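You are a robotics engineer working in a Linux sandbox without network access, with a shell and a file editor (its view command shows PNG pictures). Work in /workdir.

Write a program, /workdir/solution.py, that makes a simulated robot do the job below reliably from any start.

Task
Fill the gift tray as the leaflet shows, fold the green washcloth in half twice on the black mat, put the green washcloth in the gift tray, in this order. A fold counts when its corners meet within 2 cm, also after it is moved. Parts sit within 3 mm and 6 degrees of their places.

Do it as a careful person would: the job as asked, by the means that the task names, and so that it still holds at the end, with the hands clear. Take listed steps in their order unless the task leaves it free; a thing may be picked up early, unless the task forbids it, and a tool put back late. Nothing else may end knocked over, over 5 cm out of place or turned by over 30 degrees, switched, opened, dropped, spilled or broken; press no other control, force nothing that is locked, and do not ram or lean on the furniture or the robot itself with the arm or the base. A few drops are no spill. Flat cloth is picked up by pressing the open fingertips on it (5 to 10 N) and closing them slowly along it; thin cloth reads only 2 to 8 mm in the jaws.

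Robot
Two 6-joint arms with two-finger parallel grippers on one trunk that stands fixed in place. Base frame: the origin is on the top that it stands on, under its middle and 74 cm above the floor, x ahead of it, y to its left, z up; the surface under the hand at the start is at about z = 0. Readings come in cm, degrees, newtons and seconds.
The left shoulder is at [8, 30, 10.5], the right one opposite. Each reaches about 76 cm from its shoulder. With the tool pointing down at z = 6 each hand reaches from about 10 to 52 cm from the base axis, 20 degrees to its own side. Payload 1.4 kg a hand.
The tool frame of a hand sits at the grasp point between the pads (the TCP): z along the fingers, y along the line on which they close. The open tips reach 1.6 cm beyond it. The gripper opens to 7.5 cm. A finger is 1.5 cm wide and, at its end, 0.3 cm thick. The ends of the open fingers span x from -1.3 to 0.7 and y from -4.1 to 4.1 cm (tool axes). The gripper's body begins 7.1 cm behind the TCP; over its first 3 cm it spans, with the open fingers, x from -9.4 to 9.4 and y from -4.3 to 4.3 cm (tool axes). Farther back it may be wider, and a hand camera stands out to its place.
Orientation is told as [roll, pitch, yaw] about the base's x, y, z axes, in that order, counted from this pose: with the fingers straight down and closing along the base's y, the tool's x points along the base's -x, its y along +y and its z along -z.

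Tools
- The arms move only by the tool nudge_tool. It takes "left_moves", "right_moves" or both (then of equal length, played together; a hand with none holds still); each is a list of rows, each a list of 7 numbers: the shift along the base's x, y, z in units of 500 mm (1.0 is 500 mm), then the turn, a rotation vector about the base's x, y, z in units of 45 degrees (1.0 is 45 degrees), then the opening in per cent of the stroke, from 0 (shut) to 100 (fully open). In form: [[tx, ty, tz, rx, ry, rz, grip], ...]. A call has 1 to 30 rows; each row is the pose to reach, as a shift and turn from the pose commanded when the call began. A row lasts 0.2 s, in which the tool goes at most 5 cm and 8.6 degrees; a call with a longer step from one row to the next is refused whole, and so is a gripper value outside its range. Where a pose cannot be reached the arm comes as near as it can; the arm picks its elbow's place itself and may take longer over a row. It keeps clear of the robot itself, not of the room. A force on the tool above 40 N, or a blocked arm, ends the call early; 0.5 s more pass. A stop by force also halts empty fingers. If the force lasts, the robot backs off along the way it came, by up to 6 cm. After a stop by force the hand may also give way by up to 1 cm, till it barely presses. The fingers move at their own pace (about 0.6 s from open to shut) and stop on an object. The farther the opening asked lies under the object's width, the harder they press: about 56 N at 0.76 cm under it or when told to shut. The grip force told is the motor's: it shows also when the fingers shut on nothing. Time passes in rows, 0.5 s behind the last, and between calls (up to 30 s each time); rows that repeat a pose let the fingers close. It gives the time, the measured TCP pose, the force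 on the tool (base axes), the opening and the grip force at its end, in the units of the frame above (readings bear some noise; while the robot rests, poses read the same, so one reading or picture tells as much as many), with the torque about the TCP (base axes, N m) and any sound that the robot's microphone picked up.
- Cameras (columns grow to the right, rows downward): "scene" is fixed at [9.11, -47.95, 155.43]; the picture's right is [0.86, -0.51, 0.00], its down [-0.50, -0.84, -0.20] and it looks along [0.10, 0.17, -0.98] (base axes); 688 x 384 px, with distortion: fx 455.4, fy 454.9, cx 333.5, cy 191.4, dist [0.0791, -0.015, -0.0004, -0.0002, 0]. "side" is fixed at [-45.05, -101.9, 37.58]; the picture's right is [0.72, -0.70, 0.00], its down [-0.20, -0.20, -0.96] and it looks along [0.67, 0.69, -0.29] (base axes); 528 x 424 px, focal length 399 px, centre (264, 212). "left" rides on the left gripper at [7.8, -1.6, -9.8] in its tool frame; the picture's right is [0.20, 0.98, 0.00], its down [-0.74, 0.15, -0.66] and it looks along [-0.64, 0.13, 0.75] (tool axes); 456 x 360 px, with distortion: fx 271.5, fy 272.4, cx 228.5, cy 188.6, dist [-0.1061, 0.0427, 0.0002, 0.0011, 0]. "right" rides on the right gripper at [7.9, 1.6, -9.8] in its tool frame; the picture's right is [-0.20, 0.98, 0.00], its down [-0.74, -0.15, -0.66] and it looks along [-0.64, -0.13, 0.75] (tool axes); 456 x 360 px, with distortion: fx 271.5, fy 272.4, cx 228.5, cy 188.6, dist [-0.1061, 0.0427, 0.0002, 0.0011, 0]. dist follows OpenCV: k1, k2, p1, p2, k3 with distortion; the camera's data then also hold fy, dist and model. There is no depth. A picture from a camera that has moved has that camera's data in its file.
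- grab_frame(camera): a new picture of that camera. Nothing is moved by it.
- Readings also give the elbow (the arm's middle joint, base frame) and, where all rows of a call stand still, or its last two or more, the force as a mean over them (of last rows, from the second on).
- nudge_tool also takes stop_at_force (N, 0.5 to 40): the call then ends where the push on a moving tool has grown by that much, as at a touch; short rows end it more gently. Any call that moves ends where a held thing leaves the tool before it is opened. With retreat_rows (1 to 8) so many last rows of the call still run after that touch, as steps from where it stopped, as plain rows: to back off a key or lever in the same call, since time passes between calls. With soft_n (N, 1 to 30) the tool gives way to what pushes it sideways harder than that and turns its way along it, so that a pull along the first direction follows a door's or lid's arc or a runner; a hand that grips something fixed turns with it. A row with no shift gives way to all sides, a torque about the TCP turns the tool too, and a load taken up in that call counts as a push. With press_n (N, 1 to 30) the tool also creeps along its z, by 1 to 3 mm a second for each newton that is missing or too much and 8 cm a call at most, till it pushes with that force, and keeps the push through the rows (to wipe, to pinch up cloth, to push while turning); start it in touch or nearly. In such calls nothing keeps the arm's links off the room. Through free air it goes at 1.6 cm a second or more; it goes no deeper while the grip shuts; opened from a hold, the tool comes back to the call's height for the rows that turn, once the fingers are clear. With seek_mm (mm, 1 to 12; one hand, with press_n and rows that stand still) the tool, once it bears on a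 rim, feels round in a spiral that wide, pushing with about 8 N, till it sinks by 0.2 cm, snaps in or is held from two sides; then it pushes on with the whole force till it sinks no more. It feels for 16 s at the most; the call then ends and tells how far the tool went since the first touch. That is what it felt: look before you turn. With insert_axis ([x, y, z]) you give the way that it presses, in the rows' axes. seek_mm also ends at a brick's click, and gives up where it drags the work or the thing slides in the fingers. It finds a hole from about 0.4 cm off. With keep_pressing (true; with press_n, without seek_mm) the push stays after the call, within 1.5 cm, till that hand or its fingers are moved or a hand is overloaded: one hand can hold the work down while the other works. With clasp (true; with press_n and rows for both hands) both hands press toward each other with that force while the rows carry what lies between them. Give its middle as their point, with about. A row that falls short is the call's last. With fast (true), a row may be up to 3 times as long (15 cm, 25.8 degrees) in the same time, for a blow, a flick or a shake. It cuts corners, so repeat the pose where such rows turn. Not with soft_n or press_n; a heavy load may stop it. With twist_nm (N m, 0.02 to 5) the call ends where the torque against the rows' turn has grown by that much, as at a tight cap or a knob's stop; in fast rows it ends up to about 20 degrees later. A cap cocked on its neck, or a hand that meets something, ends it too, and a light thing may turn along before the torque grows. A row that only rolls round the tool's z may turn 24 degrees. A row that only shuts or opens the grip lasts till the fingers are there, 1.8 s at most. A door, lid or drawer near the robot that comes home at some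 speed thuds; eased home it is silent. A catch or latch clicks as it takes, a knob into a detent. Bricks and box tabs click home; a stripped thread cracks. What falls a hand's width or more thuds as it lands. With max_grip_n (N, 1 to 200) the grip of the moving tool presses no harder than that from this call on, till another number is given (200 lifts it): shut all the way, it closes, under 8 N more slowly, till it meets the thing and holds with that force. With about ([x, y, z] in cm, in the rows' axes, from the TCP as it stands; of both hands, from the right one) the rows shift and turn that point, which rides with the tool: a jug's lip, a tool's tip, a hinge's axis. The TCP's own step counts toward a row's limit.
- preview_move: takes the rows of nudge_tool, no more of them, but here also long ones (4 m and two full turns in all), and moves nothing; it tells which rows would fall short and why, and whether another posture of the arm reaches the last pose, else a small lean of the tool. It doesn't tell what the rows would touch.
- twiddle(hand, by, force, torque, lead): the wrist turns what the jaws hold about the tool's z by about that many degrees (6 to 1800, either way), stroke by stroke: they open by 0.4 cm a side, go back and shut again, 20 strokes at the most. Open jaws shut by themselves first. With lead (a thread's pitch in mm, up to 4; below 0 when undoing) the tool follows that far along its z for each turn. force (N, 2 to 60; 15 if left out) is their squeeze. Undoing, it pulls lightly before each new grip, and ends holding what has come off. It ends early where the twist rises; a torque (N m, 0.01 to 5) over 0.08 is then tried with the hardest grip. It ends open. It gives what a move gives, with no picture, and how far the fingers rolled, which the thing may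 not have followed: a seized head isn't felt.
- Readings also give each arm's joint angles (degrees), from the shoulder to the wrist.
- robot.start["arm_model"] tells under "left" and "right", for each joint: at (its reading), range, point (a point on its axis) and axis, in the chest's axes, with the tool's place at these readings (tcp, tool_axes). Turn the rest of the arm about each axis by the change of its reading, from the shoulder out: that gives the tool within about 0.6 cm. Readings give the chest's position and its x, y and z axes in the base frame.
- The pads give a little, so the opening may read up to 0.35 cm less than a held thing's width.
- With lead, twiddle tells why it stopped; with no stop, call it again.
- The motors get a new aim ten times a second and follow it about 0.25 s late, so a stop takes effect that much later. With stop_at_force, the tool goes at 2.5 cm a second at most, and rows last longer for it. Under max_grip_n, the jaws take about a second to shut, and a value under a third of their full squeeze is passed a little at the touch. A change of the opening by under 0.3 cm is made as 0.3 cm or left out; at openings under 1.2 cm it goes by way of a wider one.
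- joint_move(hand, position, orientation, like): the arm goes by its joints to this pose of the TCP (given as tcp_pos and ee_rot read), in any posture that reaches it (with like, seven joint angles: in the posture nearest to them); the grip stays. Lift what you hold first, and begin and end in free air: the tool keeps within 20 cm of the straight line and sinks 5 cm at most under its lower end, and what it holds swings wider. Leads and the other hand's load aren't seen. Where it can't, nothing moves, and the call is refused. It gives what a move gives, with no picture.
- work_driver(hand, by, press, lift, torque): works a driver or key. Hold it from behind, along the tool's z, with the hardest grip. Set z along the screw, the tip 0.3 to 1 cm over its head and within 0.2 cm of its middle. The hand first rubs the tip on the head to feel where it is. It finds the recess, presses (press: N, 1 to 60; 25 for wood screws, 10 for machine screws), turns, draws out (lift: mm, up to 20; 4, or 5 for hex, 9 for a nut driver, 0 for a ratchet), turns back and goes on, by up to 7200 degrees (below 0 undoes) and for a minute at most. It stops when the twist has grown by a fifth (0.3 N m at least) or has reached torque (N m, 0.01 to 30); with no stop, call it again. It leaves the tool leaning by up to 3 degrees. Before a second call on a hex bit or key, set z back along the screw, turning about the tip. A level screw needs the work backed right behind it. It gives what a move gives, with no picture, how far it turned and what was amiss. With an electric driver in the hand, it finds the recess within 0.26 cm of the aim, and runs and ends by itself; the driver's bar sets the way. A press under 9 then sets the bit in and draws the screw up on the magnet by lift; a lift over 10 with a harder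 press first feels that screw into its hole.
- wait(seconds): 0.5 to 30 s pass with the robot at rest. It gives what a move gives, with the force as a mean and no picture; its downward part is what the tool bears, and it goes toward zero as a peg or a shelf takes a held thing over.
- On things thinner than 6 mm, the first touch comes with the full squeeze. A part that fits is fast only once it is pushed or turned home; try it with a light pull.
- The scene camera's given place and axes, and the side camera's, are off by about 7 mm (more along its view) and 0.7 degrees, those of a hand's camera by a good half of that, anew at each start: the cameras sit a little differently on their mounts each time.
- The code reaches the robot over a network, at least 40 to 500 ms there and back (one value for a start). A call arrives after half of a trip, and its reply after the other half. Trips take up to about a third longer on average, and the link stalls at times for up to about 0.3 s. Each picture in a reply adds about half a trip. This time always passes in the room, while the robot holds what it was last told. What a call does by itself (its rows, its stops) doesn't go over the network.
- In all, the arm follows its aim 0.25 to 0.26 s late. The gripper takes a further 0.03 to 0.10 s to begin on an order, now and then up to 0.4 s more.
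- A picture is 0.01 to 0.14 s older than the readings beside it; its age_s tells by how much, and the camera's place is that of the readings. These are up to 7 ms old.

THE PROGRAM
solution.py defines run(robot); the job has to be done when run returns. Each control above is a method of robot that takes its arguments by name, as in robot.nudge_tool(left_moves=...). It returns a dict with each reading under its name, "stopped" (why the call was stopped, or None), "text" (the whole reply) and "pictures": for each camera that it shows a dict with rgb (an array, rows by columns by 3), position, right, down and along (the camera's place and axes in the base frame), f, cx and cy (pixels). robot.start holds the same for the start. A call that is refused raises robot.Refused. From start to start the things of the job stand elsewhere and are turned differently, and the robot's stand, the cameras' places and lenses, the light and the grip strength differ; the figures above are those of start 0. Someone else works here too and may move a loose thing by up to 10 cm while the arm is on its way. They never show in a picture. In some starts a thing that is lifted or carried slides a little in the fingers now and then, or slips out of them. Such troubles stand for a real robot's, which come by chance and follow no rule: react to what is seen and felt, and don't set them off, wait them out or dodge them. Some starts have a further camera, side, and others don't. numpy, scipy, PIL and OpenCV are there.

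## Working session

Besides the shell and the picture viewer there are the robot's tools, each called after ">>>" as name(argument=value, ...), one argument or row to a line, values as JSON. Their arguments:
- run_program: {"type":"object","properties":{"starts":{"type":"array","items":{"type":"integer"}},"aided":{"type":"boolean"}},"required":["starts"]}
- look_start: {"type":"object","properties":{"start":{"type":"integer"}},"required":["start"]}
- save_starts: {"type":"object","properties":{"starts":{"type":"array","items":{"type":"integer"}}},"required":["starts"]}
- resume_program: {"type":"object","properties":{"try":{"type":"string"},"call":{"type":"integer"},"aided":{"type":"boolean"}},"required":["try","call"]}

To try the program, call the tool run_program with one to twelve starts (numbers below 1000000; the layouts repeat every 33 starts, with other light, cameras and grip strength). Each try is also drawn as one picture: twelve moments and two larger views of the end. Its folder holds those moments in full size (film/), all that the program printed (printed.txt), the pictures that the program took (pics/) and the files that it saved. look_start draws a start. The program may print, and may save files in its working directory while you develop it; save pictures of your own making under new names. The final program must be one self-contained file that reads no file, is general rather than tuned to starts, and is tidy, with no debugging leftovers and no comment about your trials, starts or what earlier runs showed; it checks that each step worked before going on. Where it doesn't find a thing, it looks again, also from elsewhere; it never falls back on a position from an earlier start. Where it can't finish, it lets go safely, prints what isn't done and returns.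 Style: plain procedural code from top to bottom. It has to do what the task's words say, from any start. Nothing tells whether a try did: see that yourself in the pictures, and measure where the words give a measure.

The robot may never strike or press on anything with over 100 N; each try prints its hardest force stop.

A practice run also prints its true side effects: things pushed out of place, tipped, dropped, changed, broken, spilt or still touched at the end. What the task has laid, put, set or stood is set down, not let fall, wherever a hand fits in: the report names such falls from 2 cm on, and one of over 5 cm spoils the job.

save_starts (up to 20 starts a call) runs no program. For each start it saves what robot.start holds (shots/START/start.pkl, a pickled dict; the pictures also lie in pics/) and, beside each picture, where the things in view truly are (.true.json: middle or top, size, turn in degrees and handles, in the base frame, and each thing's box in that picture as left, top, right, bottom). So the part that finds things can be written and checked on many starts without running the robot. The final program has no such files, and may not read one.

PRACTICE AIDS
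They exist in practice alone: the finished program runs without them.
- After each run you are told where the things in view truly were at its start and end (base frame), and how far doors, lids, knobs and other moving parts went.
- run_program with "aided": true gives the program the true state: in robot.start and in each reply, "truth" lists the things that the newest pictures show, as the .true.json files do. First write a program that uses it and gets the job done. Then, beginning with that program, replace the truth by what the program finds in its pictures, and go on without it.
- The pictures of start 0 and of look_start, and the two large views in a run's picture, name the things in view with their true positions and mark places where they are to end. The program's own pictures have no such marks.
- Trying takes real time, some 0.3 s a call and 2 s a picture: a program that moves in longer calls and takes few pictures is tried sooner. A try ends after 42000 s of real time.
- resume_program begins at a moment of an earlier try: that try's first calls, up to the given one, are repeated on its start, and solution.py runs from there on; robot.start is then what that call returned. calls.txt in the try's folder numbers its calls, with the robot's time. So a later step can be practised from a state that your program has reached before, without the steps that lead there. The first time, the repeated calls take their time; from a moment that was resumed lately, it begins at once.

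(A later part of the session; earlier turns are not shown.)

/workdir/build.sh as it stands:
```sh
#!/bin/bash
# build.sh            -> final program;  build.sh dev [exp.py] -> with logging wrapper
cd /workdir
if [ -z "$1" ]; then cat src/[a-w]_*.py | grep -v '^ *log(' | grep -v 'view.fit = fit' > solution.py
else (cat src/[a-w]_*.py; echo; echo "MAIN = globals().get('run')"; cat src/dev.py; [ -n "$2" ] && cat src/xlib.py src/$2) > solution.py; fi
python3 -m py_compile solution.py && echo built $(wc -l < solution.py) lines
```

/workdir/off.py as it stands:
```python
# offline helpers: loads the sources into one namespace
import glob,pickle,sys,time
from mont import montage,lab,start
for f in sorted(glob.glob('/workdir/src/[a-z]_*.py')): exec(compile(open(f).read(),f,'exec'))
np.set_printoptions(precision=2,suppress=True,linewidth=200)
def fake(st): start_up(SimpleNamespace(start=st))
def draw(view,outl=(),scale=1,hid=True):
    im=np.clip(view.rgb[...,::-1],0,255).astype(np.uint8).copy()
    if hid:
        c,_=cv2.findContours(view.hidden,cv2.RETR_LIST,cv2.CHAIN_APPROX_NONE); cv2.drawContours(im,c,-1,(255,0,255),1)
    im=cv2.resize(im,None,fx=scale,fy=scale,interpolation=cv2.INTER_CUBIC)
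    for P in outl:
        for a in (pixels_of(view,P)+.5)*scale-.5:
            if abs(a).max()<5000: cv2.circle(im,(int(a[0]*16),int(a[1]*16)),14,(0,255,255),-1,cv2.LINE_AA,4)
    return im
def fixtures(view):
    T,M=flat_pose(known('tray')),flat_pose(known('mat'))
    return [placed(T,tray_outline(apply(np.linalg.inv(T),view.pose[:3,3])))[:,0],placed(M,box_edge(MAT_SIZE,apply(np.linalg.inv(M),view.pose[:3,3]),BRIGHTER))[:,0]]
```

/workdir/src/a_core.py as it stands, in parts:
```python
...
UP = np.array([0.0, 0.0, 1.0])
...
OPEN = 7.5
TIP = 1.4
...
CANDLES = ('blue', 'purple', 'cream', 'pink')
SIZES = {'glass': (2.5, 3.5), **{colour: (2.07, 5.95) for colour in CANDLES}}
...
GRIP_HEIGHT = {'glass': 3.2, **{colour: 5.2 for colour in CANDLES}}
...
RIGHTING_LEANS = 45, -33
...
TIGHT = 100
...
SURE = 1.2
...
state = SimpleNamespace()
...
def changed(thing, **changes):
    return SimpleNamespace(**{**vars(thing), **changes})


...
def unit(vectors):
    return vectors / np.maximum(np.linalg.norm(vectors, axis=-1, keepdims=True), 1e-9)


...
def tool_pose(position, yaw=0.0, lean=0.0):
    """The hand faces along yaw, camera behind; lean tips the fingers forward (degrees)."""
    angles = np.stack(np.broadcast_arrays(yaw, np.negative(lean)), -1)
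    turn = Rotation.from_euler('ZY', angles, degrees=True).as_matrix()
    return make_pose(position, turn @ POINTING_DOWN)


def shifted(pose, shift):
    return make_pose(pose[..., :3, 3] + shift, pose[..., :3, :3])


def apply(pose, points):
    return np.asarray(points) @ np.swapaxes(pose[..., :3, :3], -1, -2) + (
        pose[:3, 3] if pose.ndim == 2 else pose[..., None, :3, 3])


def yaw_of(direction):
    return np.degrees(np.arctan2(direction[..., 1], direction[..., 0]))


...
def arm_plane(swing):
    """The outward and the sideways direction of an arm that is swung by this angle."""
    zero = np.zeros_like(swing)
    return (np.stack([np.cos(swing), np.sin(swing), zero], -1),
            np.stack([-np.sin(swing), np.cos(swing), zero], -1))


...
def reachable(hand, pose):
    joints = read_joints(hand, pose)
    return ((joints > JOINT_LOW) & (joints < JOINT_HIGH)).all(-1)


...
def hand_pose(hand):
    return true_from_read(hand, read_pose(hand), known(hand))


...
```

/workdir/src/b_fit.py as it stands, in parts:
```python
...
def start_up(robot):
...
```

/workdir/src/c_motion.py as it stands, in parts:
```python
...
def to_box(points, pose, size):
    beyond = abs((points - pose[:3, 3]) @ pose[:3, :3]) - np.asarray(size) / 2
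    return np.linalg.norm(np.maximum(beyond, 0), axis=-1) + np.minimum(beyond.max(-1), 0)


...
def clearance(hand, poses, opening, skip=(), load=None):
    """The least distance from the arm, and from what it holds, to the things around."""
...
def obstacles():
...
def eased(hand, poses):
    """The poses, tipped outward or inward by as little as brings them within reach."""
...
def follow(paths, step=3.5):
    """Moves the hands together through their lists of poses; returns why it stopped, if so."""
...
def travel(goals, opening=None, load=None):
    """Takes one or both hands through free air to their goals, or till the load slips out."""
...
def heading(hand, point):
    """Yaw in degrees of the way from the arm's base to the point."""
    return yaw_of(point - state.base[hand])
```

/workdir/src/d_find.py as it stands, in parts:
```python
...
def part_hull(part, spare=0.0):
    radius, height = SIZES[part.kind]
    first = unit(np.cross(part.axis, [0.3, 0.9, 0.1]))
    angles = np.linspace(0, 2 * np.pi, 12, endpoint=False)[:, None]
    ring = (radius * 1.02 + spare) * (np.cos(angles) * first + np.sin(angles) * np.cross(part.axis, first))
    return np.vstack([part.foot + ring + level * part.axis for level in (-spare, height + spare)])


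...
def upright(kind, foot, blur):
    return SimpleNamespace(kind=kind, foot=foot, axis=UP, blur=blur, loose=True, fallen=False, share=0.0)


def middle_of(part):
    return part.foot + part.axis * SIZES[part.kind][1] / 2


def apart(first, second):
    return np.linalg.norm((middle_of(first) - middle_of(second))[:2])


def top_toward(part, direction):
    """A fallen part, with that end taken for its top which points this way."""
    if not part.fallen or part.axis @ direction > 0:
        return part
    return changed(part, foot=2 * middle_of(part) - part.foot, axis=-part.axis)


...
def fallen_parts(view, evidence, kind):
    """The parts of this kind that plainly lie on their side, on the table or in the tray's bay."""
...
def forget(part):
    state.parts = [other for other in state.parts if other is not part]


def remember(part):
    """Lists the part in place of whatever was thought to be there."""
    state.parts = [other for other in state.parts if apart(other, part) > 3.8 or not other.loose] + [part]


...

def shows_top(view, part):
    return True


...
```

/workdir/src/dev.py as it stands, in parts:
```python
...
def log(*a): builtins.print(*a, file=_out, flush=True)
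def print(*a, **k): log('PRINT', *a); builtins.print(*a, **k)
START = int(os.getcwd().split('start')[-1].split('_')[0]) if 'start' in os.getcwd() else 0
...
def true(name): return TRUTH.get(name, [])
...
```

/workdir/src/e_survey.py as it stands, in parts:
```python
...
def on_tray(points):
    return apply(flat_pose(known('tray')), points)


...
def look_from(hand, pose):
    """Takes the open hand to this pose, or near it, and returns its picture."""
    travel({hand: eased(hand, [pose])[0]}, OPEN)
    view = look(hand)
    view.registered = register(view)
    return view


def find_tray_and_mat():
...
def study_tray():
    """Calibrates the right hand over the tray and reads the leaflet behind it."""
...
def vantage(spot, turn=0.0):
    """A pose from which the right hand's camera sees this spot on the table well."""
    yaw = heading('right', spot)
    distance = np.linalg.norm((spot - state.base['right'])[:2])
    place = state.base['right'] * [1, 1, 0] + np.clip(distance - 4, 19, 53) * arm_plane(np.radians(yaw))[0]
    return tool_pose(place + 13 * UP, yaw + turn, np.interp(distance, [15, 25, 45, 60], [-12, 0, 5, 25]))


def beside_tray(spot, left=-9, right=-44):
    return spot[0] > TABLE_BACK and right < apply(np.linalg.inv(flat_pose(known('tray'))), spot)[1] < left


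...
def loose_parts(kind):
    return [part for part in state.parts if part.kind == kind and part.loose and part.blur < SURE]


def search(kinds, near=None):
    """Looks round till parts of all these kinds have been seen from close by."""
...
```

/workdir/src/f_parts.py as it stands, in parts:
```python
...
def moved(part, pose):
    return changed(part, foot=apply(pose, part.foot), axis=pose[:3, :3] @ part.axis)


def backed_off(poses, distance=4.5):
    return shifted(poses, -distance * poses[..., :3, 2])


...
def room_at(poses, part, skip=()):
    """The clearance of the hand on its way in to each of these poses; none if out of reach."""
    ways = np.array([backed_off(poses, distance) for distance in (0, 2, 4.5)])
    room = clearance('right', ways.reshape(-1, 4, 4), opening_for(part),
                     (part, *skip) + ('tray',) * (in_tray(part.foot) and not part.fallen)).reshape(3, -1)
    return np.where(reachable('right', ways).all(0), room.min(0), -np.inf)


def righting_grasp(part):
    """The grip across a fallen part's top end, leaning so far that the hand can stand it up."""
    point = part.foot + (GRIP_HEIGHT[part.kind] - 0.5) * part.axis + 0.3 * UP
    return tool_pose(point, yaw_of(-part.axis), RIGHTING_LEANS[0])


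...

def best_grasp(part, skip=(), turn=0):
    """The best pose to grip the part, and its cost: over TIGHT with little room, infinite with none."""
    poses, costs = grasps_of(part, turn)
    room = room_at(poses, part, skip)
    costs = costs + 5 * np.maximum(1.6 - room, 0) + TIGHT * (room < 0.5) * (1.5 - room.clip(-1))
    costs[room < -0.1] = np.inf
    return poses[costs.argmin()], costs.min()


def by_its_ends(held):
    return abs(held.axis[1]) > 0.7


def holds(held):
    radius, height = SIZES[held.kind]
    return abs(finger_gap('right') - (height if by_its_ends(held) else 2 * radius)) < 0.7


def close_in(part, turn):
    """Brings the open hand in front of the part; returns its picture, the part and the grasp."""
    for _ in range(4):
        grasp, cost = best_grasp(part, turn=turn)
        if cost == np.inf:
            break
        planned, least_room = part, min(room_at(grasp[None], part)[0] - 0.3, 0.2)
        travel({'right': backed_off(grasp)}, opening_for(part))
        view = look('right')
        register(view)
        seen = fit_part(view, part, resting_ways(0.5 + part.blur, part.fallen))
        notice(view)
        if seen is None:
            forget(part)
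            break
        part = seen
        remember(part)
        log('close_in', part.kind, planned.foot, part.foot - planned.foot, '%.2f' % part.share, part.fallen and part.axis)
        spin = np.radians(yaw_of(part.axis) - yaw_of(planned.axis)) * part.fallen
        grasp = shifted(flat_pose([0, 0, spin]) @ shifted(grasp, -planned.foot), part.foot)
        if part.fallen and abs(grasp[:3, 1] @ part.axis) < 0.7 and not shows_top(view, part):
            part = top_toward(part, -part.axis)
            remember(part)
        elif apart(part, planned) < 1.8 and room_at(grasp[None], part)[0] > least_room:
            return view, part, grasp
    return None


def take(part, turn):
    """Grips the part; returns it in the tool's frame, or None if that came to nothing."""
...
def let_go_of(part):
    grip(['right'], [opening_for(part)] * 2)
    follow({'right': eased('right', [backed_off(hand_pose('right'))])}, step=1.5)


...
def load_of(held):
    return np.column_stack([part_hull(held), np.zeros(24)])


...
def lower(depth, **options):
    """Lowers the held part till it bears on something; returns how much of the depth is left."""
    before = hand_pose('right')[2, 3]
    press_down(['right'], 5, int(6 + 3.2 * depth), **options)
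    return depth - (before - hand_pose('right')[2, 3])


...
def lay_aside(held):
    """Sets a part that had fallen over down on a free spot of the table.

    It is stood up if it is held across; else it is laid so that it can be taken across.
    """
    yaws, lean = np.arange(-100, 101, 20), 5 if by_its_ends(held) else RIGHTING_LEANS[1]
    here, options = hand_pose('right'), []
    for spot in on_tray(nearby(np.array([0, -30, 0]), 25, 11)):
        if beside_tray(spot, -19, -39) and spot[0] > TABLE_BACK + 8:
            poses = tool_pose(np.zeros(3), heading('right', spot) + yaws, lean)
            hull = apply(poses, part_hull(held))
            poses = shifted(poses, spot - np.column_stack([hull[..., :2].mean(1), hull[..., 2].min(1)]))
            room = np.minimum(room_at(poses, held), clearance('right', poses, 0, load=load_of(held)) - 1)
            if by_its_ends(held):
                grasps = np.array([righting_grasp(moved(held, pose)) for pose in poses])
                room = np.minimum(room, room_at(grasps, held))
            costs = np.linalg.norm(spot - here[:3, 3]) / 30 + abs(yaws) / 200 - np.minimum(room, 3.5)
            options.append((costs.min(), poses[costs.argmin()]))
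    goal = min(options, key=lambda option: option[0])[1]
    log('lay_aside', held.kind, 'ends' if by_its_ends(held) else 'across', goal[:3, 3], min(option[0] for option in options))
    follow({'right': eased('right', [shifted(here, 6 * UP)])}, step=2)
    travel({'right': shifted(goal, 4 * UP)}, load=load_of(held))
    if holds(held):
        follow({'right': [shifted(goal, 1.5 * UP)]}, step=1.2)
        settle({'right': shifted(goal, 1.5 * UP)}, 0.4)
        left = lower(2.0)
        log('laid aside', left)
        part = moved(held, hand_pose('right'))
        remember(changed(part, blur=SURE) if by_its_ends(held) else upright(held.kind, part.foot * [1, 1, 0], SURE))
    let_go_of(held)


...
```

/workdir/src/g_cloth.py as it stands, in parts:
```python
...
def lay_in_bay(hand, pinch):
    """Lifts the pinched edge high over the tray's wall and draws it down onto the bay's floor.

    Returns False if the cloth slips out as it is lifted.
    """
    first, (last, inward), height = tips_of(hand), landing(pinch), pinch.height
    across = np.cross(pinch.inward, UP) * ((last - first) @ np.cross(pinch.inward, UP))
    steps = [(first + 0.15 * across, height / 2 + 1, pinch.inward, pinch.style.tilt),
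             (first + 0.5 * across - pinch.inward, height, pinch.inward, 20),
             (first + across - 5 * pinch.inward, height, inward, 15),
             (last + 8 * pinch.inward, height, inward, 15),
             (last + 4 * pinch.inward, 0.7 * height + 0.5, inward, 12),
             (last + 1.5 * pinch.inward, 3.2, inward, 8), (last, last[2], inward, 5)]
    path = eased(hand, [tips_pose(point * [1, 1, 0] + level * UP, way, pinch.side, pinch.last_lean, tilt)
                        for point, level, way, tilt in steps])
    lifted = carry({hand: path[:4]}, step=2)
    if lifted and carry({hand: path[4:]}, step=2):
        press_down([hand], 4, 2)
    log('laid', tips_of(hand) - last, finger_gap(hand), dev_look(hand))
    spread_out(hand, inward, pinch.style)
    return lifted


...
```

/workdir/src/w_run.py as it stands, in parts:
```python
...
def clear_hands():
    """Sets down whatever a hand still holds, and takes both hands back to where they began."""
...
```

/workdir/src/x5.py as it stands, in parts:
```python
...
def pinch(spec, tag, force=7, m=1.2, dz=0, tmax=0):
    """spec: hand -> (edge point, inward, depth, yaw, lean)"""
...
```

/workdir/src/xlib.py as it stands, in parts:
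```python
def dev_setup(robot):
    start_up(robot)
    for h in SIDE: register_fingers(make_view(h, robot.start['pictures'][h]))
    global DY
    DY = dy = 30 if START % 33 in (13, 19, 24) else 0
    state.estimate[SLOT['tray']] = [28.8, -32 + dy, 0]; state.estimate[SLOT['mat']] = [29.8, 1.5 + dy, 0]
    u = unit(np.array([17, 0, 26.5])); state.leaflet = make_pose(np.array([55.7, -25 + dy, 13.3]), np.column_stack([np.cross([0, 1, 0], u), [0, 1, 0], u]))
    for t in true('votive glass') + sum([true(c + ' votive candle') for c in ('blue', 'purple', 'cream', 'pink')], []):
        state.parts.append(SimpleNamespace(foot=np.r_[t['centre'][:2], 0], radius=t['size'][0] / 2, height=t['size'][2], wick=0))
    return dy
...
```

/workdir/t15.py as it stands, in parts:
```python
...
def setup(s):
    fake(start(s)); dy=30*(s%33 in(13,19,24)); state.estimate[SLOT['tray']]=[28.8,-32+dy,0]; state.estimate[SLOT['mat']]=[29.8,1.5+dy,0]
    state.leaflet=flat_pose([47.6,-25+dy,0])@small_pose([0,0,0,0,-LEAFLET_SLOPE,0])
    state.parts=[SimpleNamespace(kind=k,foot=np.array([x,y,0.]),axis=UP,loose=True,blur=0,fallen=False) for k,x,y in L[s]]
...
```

```bash
cd /workdir
cat > src/x10.py <<'E'
# topple parts on purpose, photograph them, then let the real code stand them up (top end known from the toppling)
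rng = np.random.default_rng(START)
TOP = [None]
_grasps_of, _lay_aside, _shows_top = grasps_of, lay_aside, shows_top
def tag(): TAG[0] = 'TOP %s %.2f %.2f' % (TOP[1], *TOP[0][:2]) if TOP[0] is not None else ''
def shows_top(view, part):
    truth = part.axis @ TOP[0] > 0
    log('shows_top', _shows_top(view, part), 'truth', truth)
    return truth
def lay_aside(held):
    sign = np.sign(moved(held, hand_pose('right')).axis @ TOP[0])
    _lay_aside(held)
    TOP[0] = sign * state.parts[-1].axis if state.parts[-1].fallen else TOP[0]
    tag()
def topple(kind):
    global grasps_of
    for L, l in rng.permutation([(45, -28), (45, -28), (-25, 47)]):
        def grasps_of(part, turn):
            yaws = np.arange(-100, 101, 10)
            return tool_pose(part.foot + UP * GRIP_HEIGHT[part.kind], heading('right', part.foot) + yaws, L), (yaws / 80) ** 2
        parts = sorted(loose_parts(kind), key=lambda p: best_grasp(p)[1])
        held = take(parts[0], 0) if best_grasp(parts[0])[1] < 5 else None
        grasps_of = _grasps_of
        if held is None: continue
        for _ in range(600):
            spot = on_tray([rng.uniform(-25, 25), -17.5 - abs(rng.normal(0, 9)), 0])
            pose = tool_pose(np.zeros(3), heading('right', spot) + rng.uniform(-105, 105), l)
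            hull = apply(pose, part_hull(held)); pose = shifted(pose, spot - np.r_[hull[:, :2].mean(0), hull[:, 2].min()])
            if beside_tray(spot, -9, -40) and min(room_at(pose[None], held)[0], clearance('right', pose[None], 0, load=load_of(held))[0] + 0.5) > 1.3: break
        follow({'right': eased('right', [shifted(hand_pose('right'), 6 * UP)])}, step=2)
        travel({'right': shifted(pose, 4 * UP)}, load=load_of(held))
        if not holds(held): let_go_of(held); return None
        follow({'right': [shifted(pose, 1.5 * UP)]}, step=1.2); lower(2.0)
        part = moved(held, hand_pose('right')); let_go_of(held)
        axis = unit(part.axis * [1, 1, 0]); r, h = SIZES[kind]
        return changed(part, axis=axis, foot=spot + r * UP - axis * h / 2, fallen=True, blur=0.5)
def MAIN(robot):
    start_up(robot); find_tray_and_mat(); order = study_tray(); search(['glass'] * 4 + order)
    for kind in ('glass', CANDLES[START % 4], 'glass', CANDLES[(START + 2) % 4]):
        wanted = [kind] * (4 if kind == 'glass' else 1)
        TOP[:] = [None, kind]; tag(); search(wanted)
        part = topple(kind)
        log('TOPPLED', kind, part and (middle_of(part), part.axis))
        if part is None: continue
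        TOP[0] = part.axis; tag(); remember(part); near = middle_of(part) * [1, 1, 0]
        for turn in (35, -35): look_from('right', vantage(near, turn))
        for sign in (1, -1):
            pose = backed_off(righting_grasp(top_toward(part, sign * part.axis)))
            if reachable('right', pose) and clearance('right', pose[None], OPEN)[0] > 1.2: look_from('right', pose)
        forget(part)
        for k in range(6):
            search(wanted, near); fallen = [p for p in loose_parts(kind) if p.fallen]
            log('FALLEN', [(middle_of(p), p.axis, p.share) for p in fallen], len(loose_parts(kind)))
            if not fallen: break
            if best_grasp(fallen[0])[1] == np.inf: log('NO ROOM'); break
            held = take(fallen[0], [0, 40, -40][k % 3]); log('took', kind, held is not None)
            if held is not None: lay_aside(held)
            near = hand_pose('right')[:3, 3] * [1, 1, 0]
        log('RESULT', kind, k, [(t['centre'], t['tilt']) for t in true('votive glass' if kind == 'glass' else kind + ' votive candle')])
    TAG[0] = ''; clear_hands()
E
./build.sh dev x10.py && cat > t45.py <<'E'
# kinematic dry run of the recovery planning
from t15 import *
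import off
rng=np.random.default_rng(0); cnt={}
for s in range(0,33,2):
    setup(s); o=[]
    for k in range(6):
        setup(s); kind=['glass','blue'][k%2]; state.parts=[p for p in state.parts if rng.random()<.7]; r,h=SIZES[kind]
        while 1:
            spot=on_tray([rng.uniform(-30,30),-16.5-abs(rng.normal(0,10)),0]); a=arm_plane(rng.uniform(0,6.28))[0]
            p=changed(upright(kind,spot+r*UP-a*h/2,0),axis=a,fallen=True)
            if beside_tray(spot,-9,-42) and all(apart(p,q)>6 for q in state.parts) and min(to_box(part_hull(p),*b).min() for b in obstacles().values())>0 and np.linalg.norm((spot-state.base['right'])[:2])>10: break
        state.parts.append(p); g,c=best_grasp(p); t='inf' if c==np.inf else 'tight' if c>TIGHT else 'ends' if abs(g[:3,1]@a)>.7 else 'across'
        cnt[t]=cnt.get(t,0)+1
        if t in('inf','tight'): print(s,kind,spot,a,t,c)
print(cnt)
E
python3 t45.py
```

```text
built 2051 lines
0 blue [ 46.03 -60.58   0.  ] [ 0.71 -0.7   0.  ] inf inf
2 glass [ 42.54 -56.05   0.  ] [ 0.98 -0.2   0.  ] tight 173.91830112331616
2 glass [ 47.89 -48.64   0.  ] [ 0.97 -0.26  0.  ] tight 128.79110955265736
4 blue [ 47.54 -52.21   0.  ] [ 0.97 -0.26  0.  ] inf inf
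4 glass [ 53.72 -48.57   0.  ] [0.9  0.45 0.  ] inf inf
6 blue [ 52.61 -51.42   0.  ] [0.97 0.25 0.  ] inf inf
8 glass [ 34.1  -49.05   0.  ] [-0.15 -0.99  0.  ] tight 172.82191085441661
8 blue [ 54.22 -50.98   0.  ] [-0.85 -0.53  0.  ] inf inf
8 blue [ 49.92 -55.69   0.  ] [-0.77  0.63  0.  ] inf inf
14 blue [ 12.66 -50.81   0.  ] [-0.01 -1.    0.  ] inf inf
14 glass [ 53.71 -48.68   0.  ] [-0.15  0.99  0.  ] inf inf
14 blue [ 44.19 -57.43   0.  ] [0.02 1.   0.  ] tight 136.64560895896477
16 glass [ 55.81 -52.05   0.  ] [0.92 0.4  0.  ] inf inf
16 blue [ 56.18 -58.87   0.  ] [ 0.85 -0.53  0.  ] inf inf
18 blue [ 58.06 -53.98   0.  ] [0.41 0.91 0.  ] tight 132.86432296159853
20 blue [ 50.95 -61.41   0.  ] [ 0.74 -0.67  0.  ] inf inf
20 blue [ 51.97 -48.9    0.  ] [-0.95 -0.3   0.  ] inf inf
28 glass [ 53.17 -65.91   0.  ] [0.27 0.96 0.  ] inf inf
30 blue [ 58.58 -53.95   0.  ] [-0.97  0.24  0.  ] inf inf
32 blue [  1.25 -48.56   0.  ] [-0.95 -0.32  0.  ] tight 152.99836053296255
{'ends': 68, 'across': 14, 'inf': 14, 'tight': 6}
```

```bash
cd /workdir && python3 - <<'E'
def sub(p,a,b,n=1):
    s=open(p).read(); assert s.count(a)>=1,(p,a); assert n==0 or s.count(a)==n,(p,a,s.count(a)); open(p,'w').write(s.replace(a,b))
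P='src/f_parts.py'
s=open(P).read()
a=s.index('def righting_grasp'); b=s.index('def best_grasp')
s=s[:a]+'''def across(part, yaws=0.0, leans=RIGHTING_LEANS[0]):
    """Grips across a fallen part's top end; the usual one lets the hand stand it up."""
    point = part.foot + (GRIP_HEIGHT[part.kind] - 0.5) * part.axis + 0.3 * UP
    return tool_pose(point, yaw_of(-part.axis) + yaws, leans)


def grasps_of(part, turn):
    """Poses in which to grip the part, and how awkward each is."""
    yaws = np.array([0, 180]) if part.fallen else np.arange(-100, 101, 5)
    yaws, leans = (grid.ravel() for grid in np.meshgrid(yaws, np.arange(-11, 54 - 4 * part.fallen, 4)))
    costs = ((leans - 5) / 12) ** 2
    if not part.fallen:
        poses = tool_pose(part.foot + UP * GRIP_HEIGHT[part.kind], heading('right', part.foot) + yaws, leans)
        return poses, costs + ((yaws - turn) / 50) ** 2
    by_ends = backed_off(tool_pose(middle_of(part), yaw_of(part.axis) + 90 + yaws, leans), TIP + 0.5)
    return np.concatenate([[across(part)], across(part, yaws, leans), by_ends]), np.r_[0, costs + 8, costs + 8]


'''+s[b:]
open(P,'w').write(s)
sub(P,'''def holds(held):''','''def can_be_stood_up(held):
    return held.fallen and held.axis[0] > 0.6 and held.axis[2] < -0.6


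def holds(held):''')
sub(P,"if part.fallen and abs(grasp[:3, 1] @ part.axis) < 0.7 and not shows_top(view, part):","if can_be_stood_up(moved(part, np.linalg.inv(grasp))) and not shows_top(view, part):")
sub(P,'''    It is stood up if it is held across; else it is laid so that it can be taken across.
    """
    yaws, lean = np.arange(-100, 101, 20), 5 if by_its_ends(held) else RIGHTING_LEANS[1]
    here, options = hand_pose('right'), []
''','''    It is stood up if the grip allows that; else it is laid so that the next grip does.
    """
    here, stands, options = hand_pose('right'), can_be_stood_up(held), []
    yaws, lean = np.arange(-100, 101, 20), RIGHTING_LEANS[1] if stands else np.degrees(np.arcsin(-here[2, 0]))
''')
sub(P,'''            if by_its_ends(held):
                grasps = np.array([righting_grasp(moved(held, pose)) for pose in poses])
                room = np.minimum(room, room_at(grasps, held))
''','''            if not stands:
                room = np.minimum(room, room_at(np.array([across(moved(held, pose)) for pose in poses]), held))
''')
sub(P,"'ends' if by_its_ends(held) else 'across',","'ends' if by_its_ends(held) else 'across', stands,")
sub(P,"remember(changed(part, blur=SURE) if by_its_ends(held) else upright(held.kind, part.foot * [1, 1, 0], SURE))","remember(upright(held.kind, part.foot * [1, 1, 0], SURE) if stands else changed(part, blur=SURE))")
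sub('src/x10.py','righting_grasp(','across(')
sub('src/g_cloth.py','''    across = np.cross(pinch.inward, UP) * ((last''','''    across = np.cross(pinch.inward, UP) * ((last''')
E
sed -i 's/def across(part/def cross_grasp(part/; s/\[\[across(part)\], across(part, yaws/[[cross_grasp(part)], cross_grasp(part, yaws/; s/\[across(moved/[cross_grasp(moved/' src/f_parts.py; sed -i 's/backed_off(across(/backed_off(cross_grasp(/' src/x10.py; ./build.sh dev x10.py
cat > t45.py <<'E'
# kinematic dry run of the recovery planning
from t15 import *
import off
rng=np.random.default_rng(0); cnt={}; H=[None]; G=[None]
off.hand_pose=lambda h:H[0]; off.follow=lambda *a,**k:None; off.settle=lambda *a,**k:None; off.holds=lambda h:True; off.lower=lambda d:0; off.let_go_of=lambda h:None
def tr(goals,opening=None,load=None): H[0]=shifted(goals['right'],-4*UP)
off.travel=tr; off.log=lambda *a: G.__setitem__(0,a[-1]) if a[0]=='lay_aside' else None
for s in range(0,33,2):
    for k in range(6):
        setup(s); kind=['glass','blue'][k%2]; state.parts=[p for p in state.parts if rng.random()<.7]; r,h=SIZES[kind]
        while 1:
            spot=on_tray([rng.uniform(-30,30),-16.5-abs(rng.normal(0,10)),0]); a=arm_plane(rng.uniform(0,6.28))[0]
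            p=changed(upright(kind,spot+r*UP-a*h/2,0),axis=a,fallen=True)
            if beside_tray(spot,-9,-42) and all(apart(p,q)>6 for q in state.parts) and min(to_box(part_hull(p),*b).min() for b in obstacles().values())>0 and np.linalg.norm((spot-state.base['right'])[:2])>10: break
        state.parts.append(p); o=[]
        for _ in range(4):
            g,c=best_grasp(p)
            if c==np.inf: o.append('inf'); break
            held=moved(p,np.linalg.inv(g)); forget(p); H[0]=g; lay_aside(held); p=state.parts[-1]
            o.append(('T' if c>TIGHT else '')+('ends' if by_its_ends(held) else 'up' if can_be_stood_up(held) else 'across')+('!' if G[0]>0 else ''))
            if not p.fallen: break
        t=' '.join(o); cnt[t]=cnt.get(t,0)+1
        if 'inf' in t or 'T' in t or '!' in t or len(o)>2: print(s,kind,spot,a,t,flush=True)
print(cnt)
E
time python3 t45.py
```

```text
built 2055 lines
2 glass [ 47.89 -48.64   0.  ] [ 0.97 -0.26  0.  ] Tends up
4 glass [ 53.72 -48.57   0.  ] [0.9  0.45 0.  ] inf
6 blue [ 52.61 -51.42   0.  ] [0.97 0.25 0.  ] inf
8 blue [ 54.22 -50.98   0.  ] [-0.85 -0.53  0.  ] inf
8 blue [ 49.92 -55.69   0.  ] [-0.77  0.63  0.  ] Tacross up
14 glass [ 53.71 -48.68   0.  ] [-0.15  0.99  0.  ] inf
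14 blue [ 44.19 -57.43   0.  ] [0.02 1.   0.  ] Tends up
16 glass [ 55.81 -52.05   0.  ] [0.92 0.4  0.  ] Tacross! up
18 blue [ 58.06 -53.98   0.  ] [0.41 0.91 0.  ] Tends up
20 blue [ 50.95 -61.41   0.  ] [ 0.74 -0.67  0.  ] inf
20 blue [ 51.97 -48.9    0.  ] [-0.95 -0.3   0.  ] inf
28 glass [ 53.17 -65.91   0.  ] [0.27 0.96 0.  ] inf
30 blue [ 58.58 -53.95   0.  ] [-0.97  0.24  0.  ] inf
{'ends up': 29, 'up': 14, 'across up': 46, 'Tends up': 3, 'inf': 8, 'Tacross up': 1, 'Tacross! up': 1}
real	2m7.801s
user	2m6.272s
sys	0m0.660s
```

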